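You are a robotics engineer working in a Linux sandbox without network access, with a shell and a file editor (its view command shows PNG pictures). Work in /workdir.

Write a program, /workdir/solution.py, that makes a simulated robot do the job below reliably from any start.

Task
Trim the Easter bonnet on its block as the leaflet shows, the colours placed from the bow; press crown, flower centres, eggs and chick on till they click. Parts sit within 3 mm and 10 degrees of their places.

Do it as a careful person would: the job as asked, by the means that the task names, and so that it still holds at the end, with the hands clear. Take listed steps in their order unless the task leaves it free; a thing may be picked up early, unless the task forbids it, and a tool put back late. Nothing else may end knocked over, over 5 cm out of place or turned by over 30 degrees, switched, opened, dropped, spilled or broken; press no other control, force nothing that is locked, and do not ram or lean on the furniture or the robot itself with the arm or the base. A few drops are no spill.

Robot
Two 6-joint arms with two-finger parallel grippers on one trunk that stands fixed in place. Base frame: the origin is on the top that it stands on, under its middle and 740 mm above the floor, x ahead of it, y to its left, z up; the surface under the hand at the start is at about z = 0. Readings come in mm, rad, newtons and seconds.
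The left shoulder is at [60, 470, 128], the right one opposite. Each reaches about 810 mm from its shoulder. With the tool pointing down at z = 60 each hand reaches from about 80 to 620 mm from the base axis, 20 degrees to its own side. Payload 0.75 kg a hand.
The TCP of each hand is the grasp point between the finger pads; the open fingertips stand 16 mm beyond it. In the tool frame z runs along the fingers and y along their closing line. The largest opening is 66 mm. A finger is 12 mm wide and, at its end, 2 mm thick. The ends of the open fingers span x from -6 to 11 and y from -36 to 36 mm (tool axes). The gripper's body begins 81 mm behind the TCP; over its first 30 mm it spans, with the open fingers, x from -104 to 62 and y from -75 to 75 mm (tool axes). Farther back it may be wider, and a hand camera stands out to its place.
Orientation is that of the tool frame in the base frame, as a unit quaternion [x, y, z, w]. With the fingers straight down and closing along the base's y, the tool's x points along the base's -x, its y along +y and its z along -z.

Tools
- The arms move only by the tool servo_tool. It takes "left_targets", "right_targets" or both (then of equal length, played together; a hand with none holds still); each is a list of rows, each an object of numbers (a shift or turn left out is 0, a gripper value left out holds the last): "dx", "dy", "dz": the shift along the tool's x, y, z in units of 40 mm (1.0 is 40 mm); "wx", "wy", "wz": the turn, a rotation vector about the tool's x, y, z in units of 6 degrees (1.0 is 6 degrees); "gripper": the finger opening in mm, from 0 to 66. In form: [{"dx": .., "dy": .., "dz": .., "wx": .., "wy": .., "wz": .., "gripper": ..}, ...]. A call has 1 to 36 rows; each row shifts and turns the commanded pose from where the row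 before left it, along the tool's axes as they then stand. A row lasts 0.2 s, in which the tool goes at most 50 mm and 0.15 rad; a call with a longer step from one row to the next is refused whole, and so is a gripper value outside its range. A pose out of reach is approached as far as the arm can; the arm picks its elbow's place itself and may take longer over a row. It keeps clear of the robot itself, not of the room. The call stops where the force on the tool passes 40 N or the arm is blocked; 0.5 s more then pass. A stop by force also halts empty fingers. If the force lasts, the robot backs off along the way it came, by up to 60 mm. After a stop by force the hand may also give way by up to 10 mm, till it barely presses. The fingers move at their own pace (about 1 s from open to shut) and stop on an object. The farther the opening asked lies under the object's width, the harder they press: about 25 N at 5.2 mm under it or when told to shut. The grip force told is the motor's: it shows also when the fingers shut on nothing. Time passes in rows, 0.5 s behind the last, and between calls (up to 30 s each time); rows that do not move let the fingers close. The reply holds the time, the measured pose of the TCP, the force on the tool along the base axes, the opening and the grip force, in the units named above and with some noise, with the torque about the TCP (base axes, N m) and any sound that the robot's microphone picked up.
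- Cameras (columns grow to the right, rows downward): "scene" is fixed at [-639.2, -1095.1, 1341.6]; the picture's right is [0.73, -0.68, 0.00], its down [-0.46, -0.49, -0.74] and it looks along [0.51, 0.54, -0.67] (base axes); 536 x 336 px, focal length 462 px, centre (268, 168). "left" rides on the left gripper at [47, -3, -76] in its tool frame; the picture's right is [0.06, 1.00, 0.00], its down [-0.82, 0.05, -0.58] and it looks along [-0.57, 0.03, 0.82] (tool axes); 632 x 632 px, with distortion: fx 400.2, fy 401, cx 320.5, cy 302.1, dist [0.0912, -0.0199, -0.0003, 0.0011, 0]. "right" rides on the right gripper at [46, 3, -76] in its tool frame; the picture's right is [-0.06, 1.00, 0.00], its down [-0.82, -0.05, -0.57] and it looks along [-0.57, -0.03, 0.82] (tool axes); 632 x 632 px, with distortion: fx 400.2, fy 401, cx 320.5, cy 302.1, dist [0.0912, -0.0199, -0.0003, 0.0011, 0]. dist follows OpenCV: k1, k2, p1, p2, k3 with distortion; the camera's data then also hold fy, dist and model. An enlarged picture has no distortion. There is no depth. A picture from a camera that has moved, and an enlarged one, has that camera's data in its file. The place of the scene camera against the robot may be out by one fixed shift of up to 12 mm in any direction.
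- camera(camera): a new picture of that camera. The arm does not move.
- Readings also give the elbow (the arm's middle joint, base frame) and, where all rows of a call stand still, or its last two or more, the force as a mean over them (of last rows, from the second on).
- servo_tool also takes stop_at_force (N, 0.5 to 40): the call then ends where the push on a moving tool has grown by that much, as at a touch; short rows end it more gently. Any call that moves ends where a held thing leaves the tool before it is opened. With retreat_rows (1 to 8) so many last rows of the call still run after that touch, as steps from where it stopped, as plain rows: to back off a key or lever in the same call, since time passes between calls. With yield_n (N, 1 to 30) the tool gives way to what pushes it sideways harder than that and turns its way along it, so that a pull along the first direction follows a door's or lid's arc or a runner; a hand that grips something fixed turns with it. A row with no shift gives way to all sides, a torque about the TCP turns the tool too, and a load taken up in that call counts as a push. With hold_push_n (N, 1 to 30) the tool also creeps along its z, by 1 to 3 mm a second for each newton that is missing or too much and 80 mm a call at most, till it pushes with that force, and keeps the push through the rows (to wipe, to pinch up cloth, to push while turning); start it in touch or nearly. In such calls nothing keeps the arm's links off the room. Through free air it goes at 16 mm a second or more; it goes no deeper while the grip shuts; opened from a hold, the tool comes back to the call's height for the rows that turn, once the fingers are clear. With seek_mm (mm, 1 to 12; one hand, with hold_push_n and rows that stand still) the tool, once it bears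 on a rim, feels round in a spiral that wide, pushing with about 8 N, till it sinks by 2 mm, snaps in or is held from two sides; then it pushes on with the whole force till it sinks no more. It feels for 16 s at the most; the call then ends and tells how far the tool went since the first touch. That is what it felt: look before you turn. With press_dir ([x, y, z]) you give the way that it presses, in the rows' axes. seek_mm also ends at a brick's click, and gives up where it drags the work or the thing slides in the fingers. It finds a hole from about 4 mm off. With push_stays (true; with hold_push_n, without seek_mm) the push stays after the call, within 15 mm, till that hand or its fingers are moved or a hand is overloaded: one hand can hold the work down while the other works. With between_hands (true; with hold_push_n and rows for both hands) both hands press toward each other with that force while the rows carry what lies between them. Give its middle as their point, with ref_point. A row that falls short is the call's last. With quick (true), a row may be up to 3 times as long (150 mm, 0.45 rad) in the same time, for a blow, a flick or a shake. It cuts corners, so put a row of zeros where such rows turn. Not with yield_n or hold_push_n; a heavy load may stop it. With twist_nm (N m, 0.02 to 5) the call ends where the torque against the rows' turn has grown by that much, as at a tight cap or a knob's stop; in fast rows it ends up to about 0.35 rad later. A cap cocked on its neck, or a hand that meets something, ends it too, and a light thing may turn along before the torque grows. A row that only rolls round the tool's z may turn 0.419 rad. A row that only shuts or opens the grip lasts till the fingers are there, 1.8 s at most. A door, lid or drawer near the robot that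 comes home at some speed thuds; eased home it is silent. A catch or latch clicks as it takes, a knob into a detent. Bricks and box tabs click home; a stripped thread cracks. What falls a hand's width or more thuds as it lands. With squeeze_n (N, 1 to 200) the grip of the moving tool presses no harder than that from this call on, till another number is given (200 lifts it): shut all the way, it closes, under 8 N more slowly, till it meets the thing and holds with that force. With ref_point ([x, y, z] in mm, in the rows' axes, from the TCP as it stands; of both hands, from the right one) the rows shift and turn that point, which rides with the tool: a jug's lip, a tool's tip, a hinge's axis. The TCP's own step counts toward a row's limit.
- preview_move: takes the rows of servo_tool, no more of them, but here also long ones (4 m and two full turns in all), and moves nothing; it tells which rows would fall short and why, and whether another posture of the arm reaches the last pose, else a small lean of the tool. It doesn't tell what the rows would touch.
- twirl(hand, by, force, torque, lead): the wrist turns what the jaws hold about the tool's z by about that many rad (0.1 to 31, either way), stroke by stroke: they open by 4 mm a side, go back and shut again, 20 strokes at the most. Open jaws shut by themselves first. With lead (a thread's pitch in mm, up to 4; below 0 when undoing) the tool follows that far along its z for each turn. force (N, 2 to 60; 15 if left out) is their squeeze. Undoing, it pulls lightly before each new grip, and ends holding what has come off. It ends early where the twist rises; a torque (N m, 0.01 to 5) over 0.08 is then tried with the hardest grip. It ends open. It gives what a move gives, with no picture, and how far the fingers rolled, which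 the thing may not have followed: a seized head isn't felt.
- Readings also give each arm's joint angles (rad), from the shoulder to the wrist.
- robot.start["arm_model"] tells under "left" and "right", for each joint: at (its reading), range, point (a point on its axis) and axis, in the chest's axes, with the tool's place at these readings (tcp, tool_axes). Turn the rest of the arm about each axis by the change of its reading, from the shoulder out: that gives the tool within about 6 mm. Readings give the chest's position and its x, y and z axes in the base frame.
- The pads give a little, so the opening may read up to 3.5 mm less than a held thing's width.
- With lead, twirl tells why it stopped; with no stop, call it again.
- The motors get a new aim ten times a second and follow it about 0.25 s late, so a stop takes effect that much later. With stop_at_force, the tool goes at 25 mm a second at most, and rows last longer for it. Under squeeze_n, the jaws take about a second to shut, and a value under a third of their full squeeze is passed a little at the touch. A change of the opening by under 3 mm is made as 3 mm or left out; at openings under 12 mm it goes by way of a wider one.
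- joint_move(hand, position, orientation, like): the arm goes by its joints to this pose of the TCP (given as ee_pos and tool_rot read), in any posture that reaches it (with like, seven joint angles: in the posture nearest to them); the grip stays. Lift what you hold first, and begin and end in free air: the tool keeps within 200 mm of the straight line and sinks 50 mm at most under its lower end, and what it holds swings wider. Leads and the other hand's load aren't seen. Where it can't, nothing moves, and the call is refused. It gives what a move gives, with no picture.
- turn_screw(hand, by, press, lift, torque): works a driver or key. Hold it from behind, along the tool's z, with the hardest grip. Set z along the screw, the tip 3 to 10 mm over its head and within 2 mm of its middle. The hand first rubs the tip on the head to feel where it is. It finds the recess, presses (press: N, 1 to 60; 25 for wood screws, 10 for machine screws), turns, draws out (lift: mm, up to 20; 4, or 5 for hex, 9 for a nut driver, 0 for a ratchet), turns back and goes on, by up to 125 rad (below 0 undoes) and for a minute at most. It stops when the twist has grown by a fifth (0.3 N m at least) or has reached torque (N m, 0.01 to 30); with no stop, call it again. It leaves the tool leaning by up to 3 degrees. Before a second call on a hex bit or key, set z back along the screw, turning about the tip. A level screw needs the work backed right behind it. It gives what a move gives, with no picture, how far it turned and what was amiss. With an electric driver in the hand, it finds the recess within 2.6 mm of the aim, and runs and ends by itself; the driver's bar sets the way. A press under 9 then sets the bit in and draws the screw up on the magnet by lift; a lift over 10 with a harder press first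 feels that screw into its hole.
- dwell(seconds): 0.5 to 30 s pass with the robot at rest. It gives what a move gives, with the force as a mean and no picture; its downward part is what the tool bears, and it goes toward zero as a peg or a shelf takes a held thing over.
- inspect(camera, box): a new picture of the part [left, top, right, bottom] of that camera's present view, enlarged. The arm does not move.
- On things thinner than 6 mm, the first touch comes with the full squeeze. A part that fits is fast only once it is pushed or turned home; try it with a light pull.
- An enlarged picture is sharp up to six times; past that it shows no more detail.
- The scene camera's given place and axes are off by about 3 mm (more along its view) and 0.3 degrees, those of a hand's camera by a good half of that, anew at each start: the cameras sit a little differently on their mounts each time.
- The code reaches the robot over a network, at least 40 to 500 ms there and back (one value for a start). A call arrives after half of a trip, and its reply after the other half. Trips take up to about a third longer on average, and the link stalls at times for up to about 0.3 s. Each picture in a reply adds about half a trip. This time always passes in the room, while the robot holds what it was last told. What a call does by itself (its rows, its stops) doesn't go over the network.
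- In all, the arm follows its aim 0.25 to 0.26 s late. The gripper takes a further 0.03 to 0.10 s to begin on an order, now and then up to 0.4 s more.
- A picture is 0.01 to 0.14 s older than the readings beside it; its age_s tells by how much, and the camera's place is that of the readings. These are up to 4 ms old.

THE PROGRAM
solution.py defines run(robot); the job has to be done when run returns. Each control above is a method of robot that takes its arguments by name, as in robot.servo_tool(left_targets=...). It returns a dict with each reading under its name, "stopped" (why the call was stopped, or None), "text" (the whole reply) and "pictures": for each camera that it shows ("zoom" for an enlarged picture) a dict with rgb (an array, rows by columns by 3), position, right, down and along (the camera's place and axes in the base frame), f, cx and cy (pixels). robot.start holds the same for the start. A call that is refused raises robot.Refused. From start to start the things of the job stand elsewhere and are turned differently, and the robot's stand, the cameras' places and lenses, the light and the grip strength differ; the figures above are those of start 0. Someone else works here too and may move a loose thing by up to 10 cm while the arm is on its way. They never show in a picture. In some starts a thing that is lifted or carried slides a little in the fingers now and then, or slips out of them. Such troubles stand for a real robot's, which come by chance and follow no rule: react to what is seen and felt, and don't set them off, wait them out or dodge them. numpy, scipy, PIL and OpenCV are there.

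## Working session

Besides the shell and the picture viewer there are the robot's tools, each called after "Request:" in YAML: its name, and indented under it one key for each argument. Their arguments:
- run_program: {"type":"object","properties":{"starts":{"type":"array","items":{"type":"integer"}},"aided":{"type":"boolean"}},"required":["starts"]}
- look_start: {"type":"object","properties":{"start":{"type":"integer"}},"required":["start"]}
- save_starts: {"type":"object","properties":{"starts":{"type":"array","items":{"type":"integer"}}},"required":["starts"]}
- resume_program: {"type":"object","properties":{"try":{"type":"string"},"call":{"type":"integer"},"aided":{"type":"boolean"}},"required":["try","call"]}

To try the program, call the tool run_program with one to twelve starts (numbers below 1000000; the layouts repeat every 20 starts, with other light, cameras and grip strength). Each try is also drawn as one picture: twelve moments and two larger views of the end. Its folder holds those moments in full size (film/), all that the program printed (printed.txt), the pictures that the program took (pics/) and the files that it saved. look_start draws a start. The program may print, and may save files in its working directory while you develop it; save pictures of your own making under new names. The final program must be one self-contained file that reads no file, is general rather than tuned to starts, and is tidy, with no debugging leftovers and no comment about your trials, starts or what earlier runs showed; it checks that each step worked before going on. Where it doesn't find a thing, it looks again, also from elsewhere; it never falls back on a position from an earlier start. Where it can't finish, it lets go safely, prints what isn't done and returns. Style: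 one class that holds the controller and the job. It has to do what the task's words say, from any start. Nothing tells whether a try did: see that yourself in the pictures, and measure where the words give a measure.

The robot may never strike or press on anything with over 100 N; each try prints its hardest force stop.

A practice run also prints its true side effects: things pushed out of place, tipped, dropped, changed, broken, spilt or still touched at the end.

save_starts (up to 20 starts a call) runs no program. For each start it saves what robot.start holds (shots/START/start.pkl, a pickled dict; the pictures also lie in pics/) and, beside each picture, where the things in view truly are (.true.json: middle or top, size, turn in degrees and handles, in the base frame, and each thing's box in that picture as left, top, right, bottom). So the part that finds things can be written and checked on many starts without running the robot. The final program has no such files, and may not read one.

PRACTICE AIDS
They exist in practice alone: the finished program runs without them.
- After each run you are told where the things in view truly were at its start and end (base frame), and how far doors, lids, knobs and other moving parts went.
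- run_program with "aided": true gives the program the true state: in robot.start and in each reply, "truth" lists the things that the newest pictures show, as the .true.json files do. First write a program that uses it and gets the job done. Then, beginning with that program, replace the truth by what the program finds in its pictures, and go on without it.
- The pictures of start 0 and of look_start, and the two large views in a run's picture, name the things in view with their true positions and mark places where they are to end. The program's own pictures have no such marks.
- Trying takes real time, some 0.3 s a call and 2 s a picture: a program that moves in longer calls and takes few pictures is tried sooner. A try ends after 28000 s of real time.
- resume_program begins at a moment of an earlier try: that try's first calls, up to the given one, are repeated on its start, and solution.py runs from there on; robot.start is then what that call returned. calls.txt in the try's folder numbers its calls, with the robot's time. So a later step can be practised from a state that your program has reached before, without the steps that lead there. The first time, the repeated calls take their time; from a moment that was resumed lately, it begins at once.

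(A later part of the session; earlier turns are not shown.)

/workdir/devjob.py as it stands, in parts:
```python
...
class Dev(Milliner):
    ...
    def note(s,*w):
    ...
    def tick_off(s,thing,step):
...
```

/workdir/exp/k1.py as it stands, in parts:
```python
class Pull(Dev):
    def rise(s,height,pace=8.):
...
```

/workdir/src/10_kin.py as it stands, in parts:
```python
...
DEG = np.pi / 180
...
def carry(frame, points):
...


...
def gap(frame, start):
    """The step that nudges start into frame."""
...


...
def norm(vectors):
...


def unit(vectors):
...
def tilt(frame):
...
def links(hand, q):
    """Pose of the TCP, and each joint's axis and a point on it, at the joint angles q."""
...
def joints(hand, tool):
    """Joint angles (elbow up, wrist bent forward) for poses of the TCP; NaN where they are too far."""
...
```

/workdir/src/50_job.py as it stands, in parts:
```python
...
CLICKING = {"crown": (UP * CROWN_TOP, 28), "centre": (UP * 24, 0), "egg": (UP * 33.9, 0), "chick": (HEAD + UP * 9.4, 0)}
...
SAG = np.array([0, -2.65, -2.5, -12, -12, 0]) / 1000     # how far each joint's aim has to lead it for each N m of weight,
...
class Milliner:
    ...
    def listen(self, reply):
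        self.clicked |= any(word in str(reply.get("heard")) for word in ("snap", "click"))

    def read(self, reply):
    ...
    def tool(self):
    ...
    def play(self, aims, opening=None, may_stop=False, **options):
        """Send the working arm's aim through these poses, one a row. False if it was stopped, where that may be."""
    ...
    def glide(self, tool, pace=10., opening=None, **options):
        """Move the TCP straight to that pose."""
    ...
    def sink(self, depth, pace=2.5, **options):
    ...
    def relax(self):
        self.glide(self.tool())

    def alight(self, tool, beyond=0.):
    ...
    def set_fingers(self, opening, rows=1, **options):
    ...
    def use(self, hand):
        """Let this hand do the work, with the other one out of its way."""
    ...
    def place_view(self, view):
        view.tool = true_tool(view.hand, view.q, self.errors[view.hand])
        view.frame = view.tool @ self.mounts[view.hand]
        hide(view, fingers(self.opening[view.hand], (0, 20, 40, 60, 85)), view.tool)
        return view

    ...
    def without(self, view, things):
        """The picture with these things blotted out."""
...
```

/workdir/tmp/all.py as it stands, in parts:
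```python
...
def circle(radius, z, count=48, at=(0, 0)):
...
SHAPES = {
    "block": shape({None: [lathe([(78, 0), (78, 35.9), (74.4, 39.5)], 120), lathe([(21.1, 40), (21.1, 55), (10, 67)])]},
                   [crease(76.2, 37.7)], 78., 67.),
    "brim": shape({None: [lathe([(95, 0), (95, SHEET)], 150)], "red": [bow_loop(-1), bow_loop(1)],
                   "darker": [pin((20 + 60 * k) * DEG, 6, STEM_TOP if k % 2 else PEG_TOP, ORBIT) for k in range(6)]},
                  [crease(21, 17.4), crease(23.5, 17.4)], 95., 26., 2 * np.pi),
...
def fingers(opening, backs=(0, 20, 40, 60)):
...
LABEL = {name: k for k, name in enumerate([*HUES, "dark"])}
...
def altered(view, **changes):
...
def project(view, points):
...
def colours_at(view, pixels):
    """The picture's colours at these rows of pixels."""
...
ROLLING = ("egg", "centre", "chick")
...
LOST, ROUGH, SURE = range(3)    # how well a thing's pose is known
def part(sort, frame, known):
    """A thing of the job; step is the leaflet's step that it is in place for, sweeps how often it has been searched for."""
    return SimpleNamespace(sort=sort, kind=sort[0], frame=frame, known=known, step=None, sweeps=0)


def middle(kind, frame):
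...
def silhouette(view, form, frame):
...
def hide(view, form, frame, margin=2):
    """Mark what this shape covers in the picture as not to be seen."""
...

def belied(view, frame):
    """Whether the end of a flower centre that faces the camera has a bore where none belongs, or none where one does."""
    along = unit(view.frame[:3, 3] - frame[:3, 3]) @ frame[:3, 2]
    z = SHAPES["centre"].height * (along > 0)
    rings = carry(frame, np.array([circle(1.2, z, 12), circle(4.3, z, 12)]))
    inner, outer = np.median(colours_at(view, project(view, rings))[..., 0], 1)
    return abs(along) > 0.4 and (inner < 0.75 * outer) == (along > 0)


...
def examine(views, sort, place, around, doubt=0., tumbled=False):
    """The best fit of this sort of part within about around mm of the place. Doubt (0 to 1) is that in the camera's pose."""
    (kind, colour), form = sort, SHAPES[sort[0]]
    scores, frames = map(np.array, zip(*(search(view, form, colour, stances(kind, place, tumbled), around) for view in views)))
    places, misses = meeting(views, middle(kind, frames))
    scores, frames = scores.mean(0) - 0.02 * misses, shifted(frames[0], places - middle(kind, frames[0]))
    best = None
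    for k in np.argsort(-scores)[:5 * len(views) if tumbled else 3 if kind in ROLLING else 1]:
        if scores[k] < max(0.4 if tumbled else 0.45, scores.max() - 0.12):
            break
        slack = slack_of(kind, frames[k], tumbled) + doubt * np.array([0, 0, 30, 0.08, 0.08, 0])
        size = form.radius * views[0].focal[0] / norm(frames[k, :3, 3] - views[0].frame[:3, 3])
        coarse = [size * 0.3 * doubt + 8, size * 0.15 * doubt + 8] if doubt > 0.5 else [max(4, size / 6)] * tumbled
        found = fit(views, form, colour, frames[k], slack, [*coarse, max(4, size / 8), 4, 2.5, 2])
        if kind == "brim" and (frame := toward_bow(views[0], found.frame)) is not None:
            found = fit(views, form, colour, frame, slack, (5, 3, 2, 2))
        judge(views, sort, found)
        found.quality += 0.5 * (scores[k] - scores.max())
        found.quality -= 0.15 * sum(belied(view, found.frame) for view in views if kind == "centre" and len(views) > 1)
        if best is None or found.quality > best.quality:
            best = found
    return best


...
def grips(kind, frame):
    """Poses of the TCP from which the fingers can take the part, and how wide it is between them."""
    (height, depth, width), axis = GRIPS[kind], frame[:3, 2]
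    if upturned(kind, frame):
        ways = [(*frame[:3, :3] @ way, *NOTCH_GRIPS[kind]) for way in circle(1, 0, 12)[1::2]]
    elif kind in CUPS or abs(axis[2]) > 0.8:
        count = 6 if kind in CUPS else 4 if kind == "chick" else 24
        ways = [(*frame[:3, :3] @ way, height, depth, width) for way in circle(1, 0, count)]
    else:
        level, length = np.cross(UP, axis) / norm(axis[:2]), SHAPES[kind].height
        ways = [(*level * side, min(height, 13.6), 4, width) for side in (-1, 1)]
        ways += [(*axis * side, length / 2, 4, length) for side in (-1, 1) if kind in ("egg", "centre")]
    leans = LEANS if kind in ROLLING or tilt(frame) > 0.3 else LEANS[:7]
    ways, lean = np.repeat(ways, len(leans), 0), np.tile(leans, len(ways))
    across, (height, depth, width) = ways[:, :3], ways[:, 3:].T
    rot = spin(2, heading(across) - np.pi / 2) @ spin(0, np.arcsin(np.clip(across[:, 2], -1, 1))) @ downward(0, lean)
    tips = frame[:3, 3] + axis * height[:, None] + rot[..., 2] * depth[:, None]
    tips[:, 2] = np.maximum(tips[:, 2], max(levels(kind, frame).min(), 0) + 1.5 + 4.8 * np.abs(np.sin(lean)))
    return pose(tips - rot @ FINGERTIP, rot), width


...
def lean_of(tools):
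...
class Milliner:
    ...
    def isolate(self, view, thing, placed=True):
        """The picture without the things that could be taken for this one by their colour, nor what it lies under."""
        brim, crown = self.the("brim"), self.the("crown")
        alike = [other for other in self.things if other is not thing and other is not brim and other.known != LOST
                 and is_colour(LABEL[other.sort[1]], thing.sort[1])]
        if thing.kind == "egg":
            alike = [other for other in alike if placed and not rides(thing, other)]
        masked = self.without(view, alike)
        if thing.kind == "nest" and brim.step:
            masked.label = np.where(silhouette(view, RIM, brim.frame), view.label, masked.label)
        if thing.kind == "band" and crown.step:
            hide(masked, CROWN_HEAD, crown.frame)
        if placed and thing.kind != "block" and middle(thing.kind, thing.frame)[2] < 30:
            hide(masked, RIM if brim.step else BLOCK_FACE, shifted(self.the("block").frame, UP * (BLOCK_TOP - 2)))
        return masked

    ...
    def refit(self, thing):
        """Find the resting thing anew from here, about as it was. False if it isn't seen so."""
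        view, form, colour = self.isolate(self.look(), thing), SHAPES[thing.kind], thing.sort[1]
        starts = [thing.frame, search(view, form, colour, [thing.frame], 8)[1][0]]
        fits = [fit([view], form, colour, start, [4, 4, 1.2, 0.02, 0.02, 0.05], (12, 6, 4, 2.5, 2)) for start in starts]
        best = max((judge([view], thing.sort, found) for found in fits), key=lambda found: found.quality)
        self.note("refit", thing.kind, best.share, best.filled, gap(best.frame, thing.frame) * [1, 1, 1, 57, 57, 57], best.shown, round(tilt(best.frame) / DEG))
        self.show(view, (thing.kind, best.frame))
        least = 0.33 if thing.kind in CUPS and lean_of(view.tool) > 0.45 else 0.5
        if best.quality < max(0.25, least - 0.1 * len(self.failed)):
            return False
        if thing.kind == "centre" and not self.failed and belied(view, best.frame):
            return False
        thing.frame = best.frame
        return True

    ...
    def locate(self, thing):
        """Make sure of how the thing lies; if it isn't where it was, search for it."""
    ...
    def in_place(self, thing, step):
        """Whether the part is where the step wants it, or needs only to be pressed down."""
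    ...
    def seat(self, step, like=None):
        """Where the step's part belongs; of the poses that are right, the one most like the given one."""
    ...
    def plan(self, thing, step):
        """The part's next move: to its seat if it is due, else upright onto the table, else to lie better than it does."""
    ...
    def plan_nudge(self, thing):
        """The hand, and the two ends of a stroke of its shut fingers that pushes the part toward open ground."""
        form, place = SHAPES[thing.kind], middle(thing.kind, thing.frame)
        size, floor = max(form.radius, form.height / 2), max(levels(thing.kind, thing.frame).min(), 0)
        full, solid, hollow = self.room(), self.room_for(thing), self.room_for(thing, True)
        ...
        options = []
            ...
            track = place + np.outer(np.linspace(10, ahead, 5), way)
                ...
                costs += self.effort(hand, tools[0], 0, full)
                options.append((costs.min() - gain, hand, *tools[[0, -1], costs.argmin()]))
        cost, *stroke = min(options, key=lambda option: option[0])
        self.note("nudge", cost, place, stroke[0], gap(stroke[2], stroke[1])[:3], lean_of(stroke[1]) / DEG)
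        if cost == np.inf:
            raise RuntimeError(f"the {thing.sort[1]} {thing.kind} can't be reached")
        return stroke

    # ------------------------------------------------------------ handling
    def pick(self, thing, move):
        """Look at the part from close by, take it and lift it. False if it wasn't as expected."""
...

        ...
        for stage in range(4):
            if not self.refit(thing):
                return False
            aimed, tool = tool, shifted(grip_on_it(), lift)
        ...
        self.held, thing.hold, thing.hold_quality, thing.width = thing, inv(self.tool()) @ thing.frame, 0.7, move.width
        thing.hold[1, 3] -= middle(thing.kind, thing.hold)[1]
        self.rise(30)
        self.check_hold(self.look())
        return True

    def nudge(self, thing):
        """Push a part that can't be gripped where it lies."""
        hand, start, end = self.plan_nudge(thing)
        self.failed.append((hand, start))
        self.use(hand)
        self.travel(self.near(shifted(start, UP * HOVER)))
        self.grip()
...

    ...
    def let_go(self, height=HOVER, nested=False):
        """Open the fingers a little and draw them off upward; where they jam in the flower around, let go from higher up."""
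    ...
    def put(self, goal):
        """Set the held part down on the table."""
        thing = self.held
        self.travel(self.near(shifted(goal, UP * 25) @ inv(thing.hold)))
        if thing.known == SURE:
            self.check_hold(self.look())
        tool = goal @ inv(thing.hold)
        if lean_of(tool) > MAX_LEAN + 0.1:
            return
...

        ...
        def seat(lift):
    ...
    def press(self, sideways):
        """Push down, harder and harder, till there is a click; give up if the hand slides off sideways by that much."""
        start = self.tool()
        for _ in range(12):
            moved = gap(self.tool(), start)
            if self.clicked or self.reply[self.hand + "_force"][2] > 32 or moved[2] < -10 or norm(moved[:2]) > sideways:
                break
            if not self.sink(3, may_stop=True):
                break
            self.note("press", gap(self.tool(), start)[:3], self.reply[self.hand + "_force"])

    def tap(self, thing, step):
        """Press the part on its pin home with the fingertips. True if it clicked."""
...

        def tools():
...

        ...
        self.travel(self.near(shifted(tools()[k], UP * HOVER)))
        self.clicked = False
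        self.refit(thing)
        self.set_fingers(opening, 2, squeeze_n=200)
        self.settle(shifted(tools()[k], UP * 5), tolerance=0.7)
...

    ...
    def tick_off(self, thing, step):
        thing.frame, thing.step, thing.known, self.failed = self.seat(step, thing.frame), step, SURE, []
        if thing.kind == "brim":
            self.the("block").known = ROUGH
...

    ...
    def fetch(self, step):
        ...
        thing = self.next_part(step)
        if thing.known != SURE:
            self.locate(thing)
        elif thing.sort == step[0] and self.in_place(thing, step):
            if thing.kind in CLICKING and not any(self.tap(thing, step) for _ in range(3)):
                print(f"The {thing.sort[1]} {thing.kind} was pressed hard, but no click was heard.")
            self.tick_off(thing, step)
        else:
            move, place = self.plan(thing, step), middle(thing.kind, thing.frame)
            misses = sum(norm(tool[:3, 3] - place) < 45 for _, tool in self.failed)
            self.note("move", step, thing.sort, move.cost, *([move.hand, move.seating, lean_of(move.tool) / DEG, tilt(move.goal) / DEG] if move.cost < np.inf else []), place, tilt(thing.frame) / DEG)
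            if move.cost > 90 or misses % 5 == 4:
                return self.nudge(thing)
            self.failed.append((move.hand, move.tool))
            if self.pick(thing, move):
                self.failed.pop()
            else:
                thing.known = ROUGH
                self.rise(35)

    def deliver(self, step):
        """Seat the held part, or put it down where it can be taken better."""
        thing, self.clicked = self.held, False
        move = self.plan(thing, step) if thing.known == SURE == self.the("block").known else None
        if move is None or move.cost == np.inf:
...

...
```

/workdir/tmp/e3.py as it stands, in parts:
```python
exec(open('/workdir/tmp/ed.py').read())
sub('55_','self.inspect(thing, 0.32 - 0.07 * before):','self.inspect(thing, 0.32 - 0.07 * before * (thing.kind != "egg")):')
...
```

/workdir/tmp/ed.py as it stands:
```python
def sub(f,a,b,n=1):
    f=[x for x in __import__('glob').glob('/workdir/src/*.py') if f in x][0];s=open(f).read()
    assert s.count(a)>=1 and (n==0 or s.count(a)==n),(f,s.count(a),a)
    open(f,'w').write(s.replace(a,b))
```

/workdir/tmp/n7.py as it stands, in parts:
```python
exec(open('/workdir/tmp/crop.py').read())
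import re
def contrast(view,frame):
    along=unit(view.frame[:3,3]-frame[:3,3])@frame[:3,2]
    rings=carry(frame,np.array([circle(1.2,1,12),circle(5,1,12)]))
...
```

```bash
cd /workdir; cat src/30_vision.py
```

```text
# ---------------------------------------------------------------- pictures

TABLE_RGB = np.array([106., 122., 133.])
SHADES = 16     # steps to a grey level in a kept picture
# Stretches of log(red / green) and log(blue / green), counted from the table's, that each colour covers.
HUES = {"table": (-0.03, 0.02, 0.03, -0.03), "white": (0.14, -0.12, 0.2, -0.2), "blue": (-0.085, 0.09, -0.36, 0.23),
        "purple": (0.28, 0.36, 0.48, 0.72), "lilac": (0.25, 0.1, 0.36, 0.29), "pink": (0.42, 0., 0.68, 0.07),
        "red": (0.95, 0.15, 1.25, 0.35), "orange": (0.66, -0.58, 0.8, -0.92), "brown": (0.37, -0.24, 0.5, -0.42),
        "wood": (0.36, -0.42, 0.5, -0.62), "straw": (0.23, -0.43, 0.29, -0.7), "gold": (0.3, -0.92, 0.32, -1.3),
        "green": (-0.1, -0.34, -0.5, -0.59), "lime": (-0.28, -0.56, -0.47, -0.7)}
LABEL = {name: k for k, name in enumerate([*HUES, "dark"])}
AKIN = {"green": ["lime"], "lime": ["green"], "wood": ["brown"], "brown": ["wood"]}
# What rims, stripes and shaded sides look like.
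FRINGE = {"straw": ["white"], "gold": ["straw"], "wood": ["straw"], "orange": ["brown", "red", "white"], "blue": ["white"],
          "lime": ["white"], "lilac": ["pink"], "purple": ["lilac"]}


def hue_table(burnt):
    """The nearest colour for each hue; where the picture's red is burnt out, a pixel may be redder than it seems."""
    grid = np.stack(np.meshgrid(*[np.arange(-160, 160) / 100] * 2, indexing="ij"), -1)
    away = []
    for name, ends in HUES.items():
        start, span = np.array(ends[:2]), np.subtract(ends[2:], ends[:2])
        off = grid - start - np.clip((grid - start) @ span / (span @ span), 0, 1)[..., None] * span
        off[..., 0] /= np.where(burnt & (off[..., 0] < 0), 5, 1)
        away.append(norm(off) + (burnt and name in ("blue", "purple", "brown", "wood", "green", "lime")))
    return np.argmin(away, 0).astype(np.uint8)


HUE_TABLES = np.array([hue_table(False), hue_table(True)])


def table_colour(pictures):
    """The table's colour in one camera's pictures: the most common bluish tint between the picture's top and the fingers."""
    pixels = np.vstack([cv2.blur(p["rgb"], (5, 5))[:200:4, ::4].reshape(-1, 3) for p in pictures]).astype(float)
    pixels = pixels[(pixels.mean(1) > 0.6 * np.median(pixels.mean(1))) & (pixels.max(1) < 248)]
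    blue = np.log((pixels[:, 2] + 8) / (pixels[:, 0] + 8))
    return np.median(pixels[np.abs(blue - np.percentile(blue, 80)) < 0.08], 0)


def given_frame(picture):
    left, _, right = np.linalg.svd(np.array([picture["right"], picture["down"], picture["along"]], float).T)
    return pose(picture["position"], left @ right)


def make_view(picture, table):
    rgb = cv2.GaussianBlur(picture["rgb"].astype(np.float32), (0, 0), 0.7) * np.float32(TABLE_RGB / table)
    log = np.log(cv2.GaussianBlur(rgb, (0, 0), 0.7) + 8) - np.float32(np.log(TABLE_RGB + 8))
    red, blue = log[..., 0] - log[..., 1], log[..., 2] - log[..., 1]
    burnt = cv2.blur(picture["rgb"], (3, 3)) > 242
    label = HUE_TABLES[(burnt[..., 0].astype(int), *np.clip(np.array([red, blue]) * 100 + 160.5, 0, 319).astype(int))]
    label[(label <= LABEL["white"]) & (log.mean(2) < -0.8)] = LABEL["dark"]
    return SimpleNamespace(rgb=np.uint16(rgb * SHADES), label=label, glare=burnt.all(-1), frame=given_frame(picture),
                           size=np.array(label.shape[::-1]), focal=np.array([picture["f"], picture.get("fy", picture["f"])]),
                           centre=np.array([picture["cx"], picture["cy"]]) - 0.5,
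                           dist=np.array(picture.get("dist", np.zeros(5)), float))


def altered(view, **changes):
    return SimpleNamespace(**{**vars(view), "label": view.label.copy(), **changes})


def project(view, points):
    local = (points - view.frame[:3, 3]) @ view.frame[:3, :3]
    x, y = np.moveaxis(local[..., :2] / np.maximum(local[..., 2:], 1.), -1, 0)
    k1, k2, p1, p2 = view.dist[:4]
    r2 = np.minimum(x * x + y * y, 2.)
    gain = 1 + k1 * r2 + k2 * r2 * r2
    return np.stack([x * gain + 2 * p1 * x * y + p2 * (r2 + 2 * x * x),
                     y * gain + 2 * p2 * x * y + p1 * (r2 + 2 * y * y)], -1) * view.focal + view.centre


def at_height(view, pixel, z):
    """Where the ray through a pixel meets the level z; None if it doesn't."""
    matrix = np.array([[view.focal[0], 0, view.centre[0]], [0, view.focal[1], view.centre[1]], [0, 0, 1]])
    ray = view.frame[:3, :3] @ np.r_[cv2.undistortPoints(np.array([[pixel]], float), matrix, view.dist)[0, 0], 1]
    return view.frame[:3, 3] + ray * (z - view.frame[2, 3]) / ray[2] if ray[2] < -0.2 * norm(ray) else None


def colours_at(view, pixels):
    """The picture's colours at these rows of pixels."""
    return cv2.remap(view.rgb, *np.moveaxis(np.float32(pixels), -1, 0), cv2.INTER_LINEAR, None, cv2.BORDER_REPLICATE) / SHADES


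def labels_at(view, pixels):
    """Colour labels at the pixels; what lies off the picture counts as dark, like the fingers."""
    index = np.rint(pixels).astype(int)
    inside = ((index >= 0) & (index < view.size)).all(-1)
    index = np.where(inside[..., None], index, 0)
    return np.where(inside, view.label[index[..., 1], index[..., 0]], LABEL["dark"])


def is_colour(labels, colour, fringe=False):
    names = [colour, *AKIN.get(colour, []), *(FRINGE.get(colour, []) if fringe else [])]
    return np.isin(np.arange(len(LABEL)), [LABEL[name] for name in names])[labels]


def outline(view, solids, frame):
    """Points of the part, with their picture normals, along the outline that convex solids have together."""
    points, normals, pixels, polygons = [], [], [], []
    for solid in solids:
        flat = project(view, carry(frame, solid))
        hull = cv2.convexHull(flat.astype(np.float32), returnPoints=False)[:, 0]
        after = np.roll(hull, -1)
        side = flat[after] - flat[hull]
        length = norm(side) + 1e-9
        inside = (np.abs(flat - view.size / 2) < view.size).all(1)
        ends = np.r_[0, np.cumsum(length * (inside[hull] & inside[after]) + 1e-9)]
        count = int(np.clip(ends[-1] / 3, 8, 240))
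        walked = (np.arange(count) + 0.5) * ends[-1] / count
        k = np.searchsorted(ends, walked) - 1
        share = ((walked - ends[k]) / length[k])[:, None]
        points.append(solid[hull[k]] * (1 - share) + solid[after[k]] * share)
        pixels.append(flat[hull[k]] + side[k] * share)
        normals.append(side[k, ::-1] * [1, -1] / length[k, None])
        polygons.append(np.rint(np.clip(flat[hull], -4000, 4000) * 16).astype(np.int32))
    points, normals, pixels = np.vstack(points), np.vstack(normals), np.vstack(pixels)
    covered = np.zeros(view.label.shape, np.uint8)
    for polygon in polygons:
        cv2.fillConvexPoly(covered, polygon, 1, shift=4)
    beyond = np.clip(np.rint(pixels + 2 * normals), 0, view.size - 1).astype(int)
    free = covered[beyond[:, 1], beyond[:, 0]] == 0
    return points[free], normals[free]


def facing(view, ring, frame):
    points, faces = ring
    sight = carry(inv(frame), view.frame[None, :3, 3]) - points
    return np.sum(sight * faces, 1) > 0.3 * norm(sight)


def find_edges(view, points, normals, reach, colour):
    """Look along each normal for an edge: one that leaves the colour (or a "darker" thing), else the sharpest.

    Returns the pixels found, where one was found, and where the picture was clear enough to tell."""
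    start = project(view, points)
    step = max(0.5, reach / 12)
    offsets = np.arange(-np.ceil(reach / step) - 6, np.ceil(reach / step) + 7) * step
    line = start[:, None] + normals[:, None] * offsets[:, None]
    profile = colours_at(view, line)
    slope = norm(profile[:, 2:] - profile[:, :-2]) / (2 * step)
    before, peak, after = slope[:, 4:-6], slope[:, 5:-5], slope[:, 6:-4]
    score = np.minimum(peak, 12 + peak / 4) * ((peak >= before) & (peak > after) & (peak > 2.5))
    score = score / (1 + (offsets[6:-6] / reach) ** 2)
    labels = labels_at(view, line)
    dark = labels == LABEL["dark"]
    hidden = dark[:, 11:-1] & dark[:, 12:] | dark[:, :-12] & dark[:, 1:-11]
    hidden &= colour != "dark"
    if colour in ("dark", "darker"):
        score = score * ((profile[:, 7:-5] - profile[:, 5:-7]).sum(-1) > 0)
    elif colour:
        own = is_colour(labels, colour, True).astype(float)
        inner = (own[:, :-12] + own[:, 2:-10] + own[:, 4:-8]) / 3
        outer = (own[:, 8:-4] + own[:, 10:-2] + own[:, 12:]) / 3
        score = score * np.minimum(1, 1.5 * inner) * (1 - 0.85 * outer)
    rows, best = np.arange(len(start)), score.argmax(1)
    before, peak, after = before[rows, best], peak[rows, best], after[rows, best]
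    offset = offsets[6:-6][best] + step * np.clip((before - after) / np.minimum(2 * (before - 2 * peak + after), -1e-6), -1, 1)
    found = (score[rows, best] > 0.6) & ~hidden[rows, best]
    return start + normals * offset[:, None], found, found | ~hidden[:, hidden.shape[1] // 2]


def match_edges(view, form, colour, frame, reach):
    """Rows of [point of the part, picture normal, pixel found, is of the outline], and the outline's clear length."""
    rows, clear = [np.zeros((0, 8))], 0
    for tint, solids in form.solids.items():
        points, normals = outline(view, solids, frame)
        if len(points) and (tint is None or reach <= 8):
            pixels, found, seen = find_edges(view, carry(frame, points), normals, reach, tint or colour)
            rows.append(np.c_[points, normals, pixels, np.full(len(points), tint is None)][found])
            clear += seen.sum() * (tint is None)
    scale = view.focal[0] / norm(frame[:3, 3] - view.frame[:3, 3])
    for ring in form.creases if reach <= 4 else ():
        flat = project(view, carry(frame, ring[0]))
        along = np.roll(flat, -1, 0) - np.roll(flat, 1, 0)
        keep = facing(view, ring, frame)
        keep &= np.arange(len(keep)) % max(1, int(5 / np.mean(norm(along)) + 0.5)) == 0
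        if keep.any() and scale > 1.5:
            normals = along[keep, ::-1] * [1, -1] / (norm(along[keep])[:, None] + 1e-9)
            pixels, found, _ = find_edges(view, carry(frame, ring[0][keep]), normals, min(reach, 0.8 * scale), None)
            rows.append(np.c_[ring[0][keep], normals, pixels, np.zeros(keep.sum())][found])
    return np.vstack(rows), clear


def misfit(view, rows, frame):
    """How far the matched edges lie off the part's, and how that changes with a nudge of the part."""
    points = carry(frame, rows[:, :3])
    across = np.sum(project(view, points + np.vstack([np.zeros(3), np.eye(3) / 100])[:, None]) * rows[:, 3:5], -1)
    pull = (across[1:] - across[0]).T * 100
    return np.sum(rows[:, 5:7] * rows[:, 3:5], 1) - across[0], np.c_[pull, np.cross(points - frame[:3, 3], pull)]


def fit(views, form, colour, frame, slack, reaches=(8, 4, 2.5, 2)):
    """Lay the part's edges on those of the pictures, letting its pose give by about slack (three shifts, three turns).

    Returns its pose, the information on that, the share of the clear outline that fits, and how many points do."""
    prior, firmness = frame, np.diag(1 / np.square(slack))
    for reach in reaches:
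        matches = [match_edges(view, form, colour, frame, reach) for view in views]
        for width in (reach / 2, reach / 4, reach / 5):
            information, pull, good = np.zeros((6, 6)), firmness @ gap(prior, frame), 0
            for view, (rows, _) in zip(views, matches):
                error, slope = misfit(view, rows, frame)
                weight = min(1, 50 / (len(rows) + 1)) / (width ** 2 + error ** 2) * width ** 2 / (width ** 2 + error ** 2)
                information += slope.T @ (slope * weight[:, None])
                pull += slope.T @ (error * weight)
                good += np.sum((np.abs(error) < 1.) * rows[:, 7])
            frame = nudged(frame, np.linalg.solve(information + firmness, pull))
    return SimpleNamespace(frame=frame, information=information, points=good,
                           share=good / (sum(clear for _, clear in matches) + 3))


def search(view, form, colour, stances, around):
    """Slide the part's silhouette over the picture, by up to around mm from each of these poses (all at one spot).

    Returns the best agreement (from -1 to 1) for each of them, and the pose that has it."""
    middle = carry(stances[0], np.array([[0, 0, form.height / 2]]))[0]
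    sight = middle - view.frame[:3, 3]
    grain = max(form.radius, form.height / 2) / 20
    axes = np.linalg.qr(np.c_[sight, view.frame[:3, :2]])[0]
    axes = (axes * np.sign(axes[:, 0] @ sight))[:, [1, 2, 0]]
    half, margin = 30, int(around / grain) + 1
    lens = SimpleNamespace(frame=pose(view.frame[:3, 3], axes), focal=norm(sight) / grain, centre=half, dist=np.zeros(5))
    steps = np.arange(-half - margin, half + margin + 1) * grain
    labels = labels_at(view, project(view, middle + steps[:, None] * axes[:, 0] + steps[:, None, None] * axes[:, 1]))
    clear = np.float32(labels != LABEL["dark"])
    own = np.float32(is_colour(labels, colour))
    exact = np.float32(labels == LABEL[colour])
    scores, frames = [], []
    for stance in stances:
        body = np.zeros((2 * half + 1,) * 2, np.uint8)
        for solid in form.solids[None]:
            hull = cv2.convexHull(np.float32(project(lens, carry(stance, solid))))
            cv2.fillConvexPoly(body, np.int32(hull * 16), 1, shift=4)
        body = cv2.erode(body, np.ones((2, 2)), anchor=(0, 0)) & cv2.erode(body, np.ones((2, 2)), anchor=(1, 1))
        rim = np.float32(cv2.dilate(body, np.ones((7, 7))) - body)
        body = np.float32(body)
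        overlap = lambda image, mask: cv2.matchTemplate(image, mask / mask.sum(), cv2.TM_CCORR)
        score = overlap(own * 0.8 + exact * 0.2 + (1 - clear) * 0.55, body) - 0.5 * overlap(own + (1 - clear) * 0.3, rim)
        for ring in form.marks:
            mark = np.zeros_like(body)
            dots = np.rint(project(lens, carry(stance, ring[0][facing(view, ring, stance)]))).astype(int)
            mark[dots[:, 1], dots[:, 0]] = 1
            if len(dots):
                score += 0.3 * overlap(clear - own, mark)
        row, column = np.unravel_index(score.argmax(), score.shape)
        ray = sight + ((column - margin) * axes[:, 0] + (row - margin) * axes[:, 1]) * grain
        scores.append(score.max())
        frames.append(shifted(stance, ray * sight[2] / ray[2] - sight))
    return np.array(scores), np.array(frames)


def meeting(views, points):
    """Where the cameras' rays through their points (views by cases by 3) meet, and by how much they miss each other."""
    rays = unit(points - np.array([view.frame[None, :3, 3] for view in views]))
    across = np.eye(3) * 1.003 - rays[..., None] * rays[..., None, :]
    place = np.linalg.solve(across.sum(0), (across @ points[..., None]).sum(0))
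    return place[..., 0], norm((across @ (points[..., None] - place))[..., 0]).max(0)
```

```bash
cd /workdir; cat > tmp/e1.py <<'EOF'
exec(open('/workdir/tmp/ed.py').read())
# 1 press
sub('65_','''        """Push down, harder and harder, till there is a click; give up if the hand slides off sideways by that much."""
        start = self.tool()
        for _ in range(12):
            moved = gap(self.tool(), start)
            if self.clicked or self.reply[self.hand + "_force"][2] > 32 or moved[2] < -10 or norm(moved[:2]) > sideways:
                break
            if not self.sink(3, may_stop=True):
                break
''','''        """Push straight down, harder and harder, till there is a click; give up if the hand slides off sideways by that much."""
        start, hand = self.tool(), self.hand
        q, aim = self.q[hand], joints(hand, self.command[hand])
        levers = links(hand, q + np.eye(6) / 1000)[0][:, 2, 3] - links(hand, q)[0][2, 3]
        for force in range(3, 40, 3):
            moved = gap(self.tool(), start)
            if self.clicked or self.reply[hand + "_force"][2] > 32 or moved[2] < -10 or norm(moved[:2]) > sideways:
                break
            if not self.play(links(hand, aim + force * SAG * levers)[0][None], may_stop=True):
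                break
''')
# 2 click
sub('50_','''        self.clicked |= any(word in str(reply.get("heard")) for word in ("snap", "click"))
''','''        for sound in re.findall("snap|click|pop", str(reply.get("heard"))):
            self.clicked = sound != "pop"
''')
sub('50_','''        self.glide(self.tool())
''','''        self.glide(self.tool(), may_stop=True)
''')
sub('65_','''        self.clicked = False
        self.refit(thing)
''','''        self.refit(thing)
''')
sub('65_','''        thing, self.clicked = self.held, False
''','''        thing = self.held
''')
sub('65_','''        thing.frame, thing.step, thing.known, self.failed = self.seat(step, thing.frame), step, SURE, []
''','''        thing.frame, thing.step, thing.known = self.seat(step, thing.frame), step, SURE
        self.failed, self.clicked = [], False
''')
sub('65_','''        thing.hold[1, 3] -= middle(thing.kind, thing.hold)[1]
''','''        thing.hold[1, 3] -= middle(thing.kind, thing.hold)[1]
        self.clicked = False
''')
sub('65_','''        if thing.known != SURE:
            self.locate(thing)
        elif thing.sort == step[0] and self.in_place(thing, step):
            if thing.kind in CLICKING and not any(self.tap(thing, step) for _ in range(3)):
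                print(f"The {thing.sort[1]} {thing.kind} was pressed hard, but no click was heard.")
            self.tick_off(thing, step)
        else:
            move, place = self.plan(thing, step), middle(thing.kind, thing.frame)
            misses = sum(norm(tool[:3, 3] - place) < 45 for _, tool in self.failed)
            self.note("move", step, thing.sort, move.cost, *([move.hand, move.seating, lean_of(move.tool) / DEG, tilt(move.goal) / DEG] if move.cost < np.inf else []), place, tilt(thing.frame) / DEG)
            if move.cost > 90 or misses % 5 == 4:
                return self.nudge(thing)
            self.failed.append((move.hand, move.tool))
            if self.pick(thing, move):
                self.failed.pop()
            else:
                thing.known = ROUGH
                self.rise(35)
''','''        if thing.known != SURE:
            return self.locate(thing)
        if thing.sort == step[0] and self.in_place(thing, step):
            if thing.kind not in CLICKING or self.clicked or any(self.tap(thing, step) for _ in range(2)):
                return self.tick_off(thing, step)
        move = self.plan(thing, step)
        self.note("move", step, thing.sort, move.cost, *([move.hand, move.seating, lean_of(move.tool) / DEG, tilt(move.goal) / DEG] if move.cost < np.inf else []), middle(thing.kind, thing.frame), tilt(thing.frame) / DEG)
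        thing.misses += 1
        if (move.cost > 90 or thing.misses % 5 == 0) and (stroke := self.plan_nudge(thing)).cost < max(move.cost, 60):
            return self.nudge(thing, stroke)
        if move.cost == np.inf:
            thing.known = ROUGH
            raise RuntimeError(f"the {thing.sort[1]} {thing.kind} can't be reached")
        self.failed.append((move.hand, move.tool))
        if self.pick(thing, move):
            self.failed.pop()
            thing.misses = 0
        else:
            thing.known = ROUGH
            self.rise(35)
''')
sub('65_','''    def nudge(self, thing):
        """Push a part that can't be gripped where it lies."""
        hand, start, end = self.plan_nudge(thing)
        self.failed.append((hand, start))
        self.use(hand)
''','''    def nudge(self, thing, stroke):
        """Push a part that can't be gripped where it lies."""
        start, end = stroke.ends
        self.failed.append((stroke.hand, start))
        self.use(stroke.hand)
''')
sub('60_','''        """The hand, and the two ends of a stroke of its shut fingers that pushes the part toward open ground."""''','''        """The cheapest stroke of a hand's shut fingers that pushes the part toward open ground."""''')
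sub('60_','''                options.append((costs.min() - gain, hand, *tools[[0, -1], costs.argmin()]))
        cost, *stroke = min(options, key=lambda option: option[0])
        self.note("nudge", cost, place, stroke[0], gap(stroke[2], stroke[1])[:3], lean_of(stroke[1]) / DEG)
        if cost == np.inf:
            raise RuntimeError(f"the {thing.sort[1]} {thing.kind} can't be reached")
        return stroke
''','''                options.append(SimpleNamespace(cost=costs.min() - gain, hand=hand, ends=tools[[0, -1], costs.argmin()]))
        self.note("nudge", *[(o.cost, place, o.hand, gap(o.ends[1], o.ends[0])[:3], lean_of(o.ends[0]) / DEG) for o in [min(options, key=lambda option: option.cost)]][0])
        return min(options, key=lambda option: option.cost)
''')
sub('65_','''        thing = self.held
        if thing:
            self.set_fingers(0, 8)
''','''        thing = self.held
        if thing and self.clicked:
            self.let_go(nested=thing.kind == "centre")
        elif thing:
            self.set_fingers(0, 8)
''')
sub('35_','''    """A thing of the job; step is the leaflet's step that it is in place for, sweeps how often it has been searched for."""
    return SimpleNamespace(sort=sort, kind=sort[0], frame=frame, known=known, step=None, sweeps=0)
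''','''    """A thing of the job: the leaflet's step that it is in place for, and how often it was searched for and missed."""
    return SimpleNamespace(sort=sort, kind=sort[0], frame=frame, known=known, step=None, sweeps=0, misses=0)
''')
# 3 nest
sub('35_','''def belied(view, frame):
    """Whether the end of a flower centre that faces the camera has a bore where none belongs, or none where one does."""
    along = unit(view.frame[:3, 3] - frame[:3, 3]) @ frame[:3, 2]
    z = SHAPES["centre"].height * (along > 0)
    rings = carry(frame, np.array([circle(1.2, z, 12), circle(4.3, z, 12)]))
    inner, outer = np.median(colours_at(view, project(view, rings))[..., 0], 1)
    return abs(along) > 0.4 and (inner < 0.75 * outer) == (along > 0)
''','''def belied(view, kind, frame):
    """Whether the bore of a flower centre or of the nest doesn't show as it would if the part were this way up."""
    along = unit(view.frame[:3, 3] - frame[:3, 3]) @ frame[:3, 2]
    radius, z = (4.3, SHAPES[kind].height * (along > 0)) if kind == "centre" else (5, 1)
    rings = carry(frame, np.array([circle(1.2, z, 12), circle(radius, z, 12)]))
    inner, outer = np.median(colours_at(view, project(view, rings)), 1)
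    if kind == "centre":
        return abs(along) > 0.4 and (inner[0] < 0.75 * outer[0]) == (along > 0)
    return kind == "nest" and abs(along) > 0.8 and norm(np.log((inner + 8) / (outer + 8))) < 0.35
''')
sub('35_','''sum(belied(view, found.frame) for view in views if kind == "centre" and len(views) > 1)''','''sum(belied(view, kind, found.frame) for view in views if len(views) > 1)''')
sub('55_','''        if thing.kind == "centre" and not self.failed and belied(view, best.frame):''','''        if not self.failed and belied(view, thing.kind, best.frame):''')
# 5 shadow
sub('50_','''        hide(view, fingers(self.opening[view.hand], (0, 20, 40, 60, 85)), view.tool)
''','''        own = fingers(self.opening[view.hand], (0, 20, 40, 60, 85))
        view.shadow = (view.label == LABEL["dark"]) & (cv2.dilate(silhouette(view, own, view.tool), np.ones((15, 15))) == 0)
        hide(view, own, view.tool)
''')
sub('55_','''        masked = self.without(view, alike)
''','''        if placed and thing.sort[1] not in ("white", "blue", "lilac"):
            view = altered(view, label=np.where(view.shadow, np.uint8(LABEL["table"]), view.label))
        masked = self.without(view, alike)
''')
sub('45_','''for side in (-1, 1) if kind in ("egg", "centre")]''','''for side in (-1, 1) if kind in ROLLING]''')
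EOF
python tmp/e1.py; head -20 src/10_kin.py; sed -i 's/        t.sweeps=getattr(t,.sweeps.,0)/        t.sweeps=getattr(t,"sweeps",0);t.misses=getattr(t,"misses",0)/' devjob.py; grep -n misses devjob.py; cat tmp/crop.py | head -40; grep -h TEXT runs/065_start*/printed.txt | sed 's/.*TEXT//' | sed 's/[0-9.]\+/N/g' | sort | uniq -c | sort -rn | head -20; cat src/40_space.py | sed -n 90,143p
```

```text
"""Trim the Easter bonnet.  Lengths are in mm, angles in rad, poses are 4 x 4 matrices in the base frame."""
from collections import Counter
from itertools import product
from types import SimpleNamespace

import cv2
import numpy as np
from scipy.spatial.transform import Rotation

DEG = np.pi / 180
UP = np.array([0., 0., 1.])

# ---------------------------------------------------------------- poses


def spin(axis, angle):
    """Rotation matrices about the x, y or z axis (0, 1, 2) for any array of angles."""
    c, s = np.cos(angle), np.sin(angle)
    i, j = (axis + 1) % 3, (axis + 2) % 3
    rot = np.zeros(np.shape(angle) + (3, 3))
50:        t.sweeps=getattr(t,"sweeps",0);t.misses=getattr(t,"misses",0)
__name__='x';exec(open('/workdir/tmp/lay.py').read())
def loadv(run,n,m=None):
    d=pickle.load(open(f'/workdir/runs/{run}/v_{n}.pkl','rb'))
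    if m is None:
        cks=sorted(glob.glob(f'/workdir/runs/{run}/ck_*.pkl'),key=lambda f:int(f.split('_')[-1][:-4]))
        m=Dev.__new__(Dev);m.__dict__.update(pickle.load(open(cks[0],'rb')));m.robot=SimpleNamespace(n=0,time=0)
    m.hand,m.opening,m.things,m.held=d['hand'],d['opening'],d['things'],d['held']
    p=dict(d['pic'],rgb=cv2.imdecode(d['png'],1));v=m.place_view(m.view_of(m.hand,p));v.n=n;v.truth=d['truth'];v.raw=p['rgb']
    return m,v
def crop(v,pt,mm=28,out=256,img=None):
    u=project(v,np.array(pt)[None])[0];r=mm*v.focal[0]/norm(pt-v.frame[:3,3]);s=out/(2*r)
    M=np.array([[s,0,out/2-s*u[0]],[0,s,out/2-s*u[1]]])
    return cv2.warpAffine(v.raw[:,:,::-1].copy() if img is None else img,M,(out,out),flags=cv2.INTER_CUBIC if img is None else cv2.INTER_NEAREST)
def grid(ims,cols,f='/workdir/tmp/m.png'):
    while len(ims)%cols: ims.append(np.zeros_like(ims[0]))
    cv2.imwrite(f,np.vstack([np.hstack(ims[k:k+cols]) for k in range(0,len(ims),cols)]))
def txt(im,t): cv2.putText(im,str(t),(3,13),0,0.42,(0,0,255),1,cv2.LINE_AA);return im
     83  ['heard: snap'] ['heard']
      5  ['stopped in row N (left hand): the held thing left the tool; the commanded pose is now the measured one'] []
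      4  ['heard: snap'] ['heard', 'stops so far']
      2  ['stopped in row N (right hand): the held thing left the tool; the commanded pose is now the measured one'] []
      1  ['stopped in row N (left hand): the force on the tool passed its limit at N N (the readings are from after the stop); the commanded pose is now the measured one'] ['stops so far']
        return np.array([(x, y, form.radius, levels(thing.kind, thing.frame).max(), -np.inf) for x, y, _ in spine])
    if thing.kind == "brim":
        rows = [(0, 0, 95, SHEET), (0, 0, 23.5, 17.4), (83, 0, 10, 7)]
        rows += [(*solid[-12:, :2].mean(0), 2.5, solid[-1, 2]) for solid in form.solids["darker"]]
    else:
        rows = {"block": [(0, 0, 78, BLOCK_TOP), (0, 0, 21, 67)], "crown": [(0, 0, 27.5, CROWN_TOP), (0, 0, 2.5, CROWN_PIN_TOP)]
                }.get(thing.kind, [(0, 0, form.radius, form.height)])
    rows = np.array(rows, float)
    tops = carry(thing.frame, rows[:, [0, 1, 3]])
    return np.c_[tops[:, :2], rows[:, 2], tops[:, 2] + rows[:, 2] * np.sin(tilt(thing.frame)), np.full(len(rows), -np.inf)]


def cell_of(points):
    return tuple(np.moveaxis(np.clip(np.rint((points[..., :2] - CORNER) / CELL).astype(int), 0, np.array(CELLS) - 1), -1, 0))


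def hand_balls(opening):
    """Balls (x, y, z, radius) in the tool frame that cover the hand, with more to spare the farther back they are."""
    balls = [(0, 0, -130, 50), (0, 0, -200, 55), (-102, 0, -102, 9), (-80, 0, -119, 26)]
    for side in (-1, 1):
        for back in (0, 5, 11, 19, 30, 44):
            section = finger_section(back) + [0, opening / 2, 0]
            points = [*section[1::2], section[1::2].mean(0), *(section[::2] if back < 10 else [])]
            balls += [(x, side * y, z, 0.08 * back) for x, y, z in points]
        balls += [(x, side * (opening / 2 + 20), -52, 18) for x in (-16, 18)]
        balls += [(0, side * 55, -92, 32), (0, side * 18, -92, 32)]
        balls += [(x, side * 10, z, 8) for x, z in ((42, -74), (60, -74), (60, -90))]
        balls += [(x, side * 28, z, 9) for x, z in ((-60, -102), (-81, -102), (-102, -102), (-102, -136))]
    return np.array(balls)


def clearance(room, points, radii=0.):
    """How far sets of balls stay off the things on the map and the posts."""
    row, column = cell_of(points)
    level = np.interp(points[..., 2], TIERS[:-1], np.arange(len(TIERS) - 1))
    below, above = (room.field[level.astype(int) + k, row, column] for k in (0, 1))
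    free = below + (above - below) * (level % 1)
    low, high = points.reshape(-1, 3).min(0) - 60, points.reshape(-1, 3).max(0) + 60
    for x, y, radius, top, foot in room.posts:
        if low[0] - radius < x < high[0] + radius and low[1] - radius < y < high[1] + radius and top > low[2]:
            out = np.hypot(points[..., 0] - x, points[..., 1] - y) - radius
            up = np.maximum(points[..., 2] - top, foot - points[..., 2])
            free = np.minimum(free, np.where((out > 0) & (up > 0), np.hypot(out, up), np.maximum(out, up)))
    return np.min(free - radii, -1)


def leeway_in(room, tools, balls):
    """How far the balls on a tool at these poses stay off all things and the table, which fingertips may come near."""
    if len(tools) > 1000:
        return np.concatenate([leeway_in(room, tools[k:k + 1000], balls) for k in range(0, len(tools), 1000)])
    points = carry(tools, balls[:, :3])
    return np.minimum(clearance(room, points, balls[:, 3]), np.min(points[..., 2] - balls[:, 3] + 5 * (balls[:, 3] < 3), -1))
```

```bash
cd /workdir; python - <<'EOF'
exec(open('/workdir/tmp/ed.py').read())
sub('10_','from collections import Counter\n','import re\nfrom collections import Counter\n')
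EOF
cat tmp/lay.py tmp/p1.py; grep -n "seat nest" runs/065_start*/printed.txt; tail -30 runs/065_start1/printed.txt | cut -c1-220
```

```text
import sys;sys.argv_=sys.argv;sys.argv=sys.argv[:1]
exec(open('/workdir/tmp/p1.py').read());sys.argv=sys.argv_
def rundir(s): return f'/workdir/runs/{"044" if s<8 else "043"}_start{s}'
def raw(s):
    r=pickle.load(open(rundir(s)+'/raw.pkl','rb'))
    return r
NAMES={'block':'block','brim':'brim','crown':'crown','hatband':'band','nest':'nest','leaf':'leaf','large':'large','small':'small','centre':'centre','chick':'chick','egg':'egg'}
def truth(s):
    out=[]
    r=raw(s)
    for tr in [r['start'].get('truth')]+[x[3] for x in r['raw']]:
        for t in tr or []:
            c=np.array(t.get('centre',t.get('top')))
            if not any(o['name']==t['name'] and norm(o['c']-c)<8 for o in out): out.append(dict(t,c=c))
    return out
def kind_of(name): return next((v for k,v in NAMES.items() if k in name.split()),None)
def mapimg(m,sc=2):
    h=m.heights
    im=cv2.applyColorMap(np.uint8(np.clip(h,0,100)*2.5),cv2.COLORMAP_BONE)
    im=cv2.resize(im,None,fx=sc,fy=sc,interpolation=cv2.INTER_NEAREST)
    px=lambda p:tuple(int(v) for v in ((np.array(p[:2])-CORNER)/CELL*sc+sc/2)[::-1])
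    for t in m.things:
        for x,y,r,top,_ in posts_of(t): cv2.circle(im,px((x,y)),int(r/CELL*sc),(0,255,255) if t.kind in ROLLING else (0,200,0),1)
    cv2.circle(im,px(m.the('block').frame[:2,3]),int(95/CELL*sc),(0,0,255),1)
    return im[int((-80-CORNER[0])/CELL*sc):int((680-CORNER[0])/CELL*sc),int((-600-CORNER[1])/CELL*sc):int((850-CORNER[1])/CELL*sc)][::-1,::-1].copy()
if __name__=='__main__':
  for s in range(20):
    m=offline(rundir(s)+'/ck_54.pkl');T=truth(s)
    off=np.median([t['c']-middle(th.kind,th.frame) for t in T for th in m.things if th.kind==kind_of(t['name']) and norm(t['c']-middle(th.kind,th.frame))<30],0)
    print('start',s,len(m.things),'offset',off)
    for t in T:
        k=kind_of(t['name'])
        if not k: print('   other',t['name'],t['c'],t.get('size')) if s<0 else 0;continue
        d=[(norm(t['c']-off*[1,1,0]-middle(k,th.frame)),th) for th in m.things if th.kind==k]
        e,th=min(d,key=lambda x:x[0],default=(99,None))
        if e>4 or (t['c'][2]>13.5 and k in ROLLING) or (k=='centre' and t['c'][2]>9): print('   ',t['name'],t['c'],t.get('tilt'),'err %.1f'%e,th and middle(k,th.frame)+off*[1,1,0],th and round(tilt(th.frame)/DEG))
    cv2.imwrite(f'tmp/map{s}.png',mapimg(m))
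PAL={"table":(133,122,106),"white":(255,255,255),"blue":(255,120,0),"purple":(150,30,90),"lilac":(230,150,200),"pink":(170,130,255),"red":(30,0,220),"orange":(0,130,255),"brown":(40,60,110),"wood":(100,160,210),"straw":(120,220,230),"gold":(0,200,255),"green":(40,110,20),"lime":(40,220,100),"dark":(0,0,0)}
def lab(v): return np.array([PAL[k] for k in LABEL],np.uint8)[v.label]
def pics(s):
    return [(h,dict(p,rgb=cv2.imdecode(png,1))) for h,p,png,_ in raw(s)['raw']]
import glob,sys,linecache
_s=''.join(open(_f).read() for _f in sorted(glob.glob('/workdir/src/*.py'))+['/workdir/devjob.py'])
linecache.cache['/ALL']=(len(_s),None,_s.splitlines(True),'/ALL');exec(compile(_s,'/ALL','exec'))
def offline(ck):
    m=Dev.__new__(Dev);m.__dict__.update(pickle.load(open(ck,'rb')));m.robot=SimpleNamespace(n=0,time=0);m.field=distance_field(m.heights);patch(m);return m
runs/065_start0/printed.txt:974:[1697 3551s l] seat nest 0.88 0.98
runs/065_start1/printed.txt:680:[1180 2502s l] seat nest 0.82 0.97
runs/065_start10/printed.txt:712:[1188 2588s l] seat nest 0.77 0.98
runs/065_start11/printed.txt:619:[1103 2314s l] seat nest 0.91 0.98
runs/065_start12/printed.txt:739:[1300 3044s l] seat nest 0.88 0.98
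runs/065_start13/printed.txt:667:[1195 2605s l] seat nest 0.8 0.98
runs/065_start15/printed.txt:819:[1601 3712s l] seat nest 0.88 0.98
runs/065_start19/printed.txt:770:[1282 2578s l] seat nest 0.87 0.98
runs/065_start6/printed.txt:581:[1012 2069s l] seat nest 0.8 0.97
runs/065_start7/printed.txt:641:[1101 2579s l] seat nest 0.78 0.98
runs/065_start8/printed.txt:673:[1179 2621s l] seat nest 0.86 0.98
[1532 3367s l] move (('chick', 'gold'), None) ('chick', 'gold') inf [321.25 -11.38  53.56] 96.84
[1532 3367s l] nudge inf [321.25 -11.38  53.56] left [37.  0.  0.] 0.0
[1532 3367s l] MISHAP the gold chick can't be reached None [316.93 -15.97 210.05] @ plan_nudge:1769 < nudge:1809 < fetch:1990 < advance:2023 < attempt:2052
[1532 3367s l] in_place chick [ -1.28 -50.32 -25.2  -99.3  -13.02  45.61]
[1532 3367s l] plan [inf inf inf inf inf]
[1532 3367s l] move (('chick', 'gold'), None) ('chick', 'gold') inf [321.25 -11.38  53.56] 96.84
[1532 3367s l] nudge inf [321.25 -11.38  53.56] left [37.  0.  0.] 0.0
[1532 3367s l] MISHAP the gold chick can't be reached None [316.93 -15.97 210.05] @ plan_nudge:1769 < nudge:1809 < fetch:1990 < advance:2023 < attempt:2052
[1532 3367s l] in_place chick [ -1.28 -50.32 -25.2  -99.3  -13.02  45.61]
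[1532 3367s l] plan [inf inf inf inf inf]
[1532 3367s l] move (('chick', 'gold'), None) ('chick', 'gold') inf [321.25 -11.38  53.56] 96.84
[1532 3367s l] nudge inf [321.25 -11.38  53.56] left [37.  0.  0.] 0.0
[1532 3367s l] MISHAP the gold chick can't be reached None [316.93 -15.97 210.05] @ plan_nudge:1769 < nudge:1809 < fetch:1990 < advance:2023 < attempt:2052
[1532 3367s l] in_place chick [ -1.28 -50.32 -25.2  -99.3  -13.02  45.61]
[1532 3367s l] plan [inf inf inf inf inf]
[1532 3367s l] move (('chick', 'gold'), None) ('chick', 'gold') inf [321.25 -11.38  53.56] 96.84
[1532 3367s l] nudge inf [321.25 -11.38  53.56] left [37.  0.  0.] 0.0
[1532 3367s l] MISHAP the gold chick can't be reached None [316.93 -15.97 210.05] @ plan_nudge:1769 < nudge:1809 < fetch:1990 < advance:2023 < attempt:2052
[1532 3367s l] in_place chick [ -1.28 -50.32 -25.2  -99.3  -13.02  45.61]
[1532 3367s l] plan [inf inf inf inf inf]
[1532 3367s l] move (('chick', 'gold'), None) ('chick', 'gold') inf [321.25 -11.38  53.56] 96.84
[1532 3367s l] nudge inf [321.25 -11.38  53.56] left [37.  0.  0.] 0.0
[1532 3367s l] MISHAP the gold chick can't be reached None [316.93 -15.97 210.05] @ plan_nudge:1769 < nudge:1809 < fetch:1990 < advance:2023 < attempt:2052
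[1532 3367s l] in_place chick [ -1.28 -50.32 -25.2  -99.3  -13.02  45.61]
[1532 3367s l] plan [inf inf inf inf inf]
[1532 3367s l] move (('chick', 'gold'), None) ('chick', 'gold') inf [321.25 -11.38  53.56] 96.84
[1532 3367s l] nudge inf [321.25 -11.38  53.56] left [37.  0.  0.] 0.0
[1532 3367s l] MISHAP the gold chick can't be reached None [316.93 -15.97 210.05] @ plan_nudge:1769 < nudge:1809 < fetch:1990 < advance:2023 < attempt:2052
Not done: the gold chick isn't in its place.
                                                                                                                                                                                                                            
```

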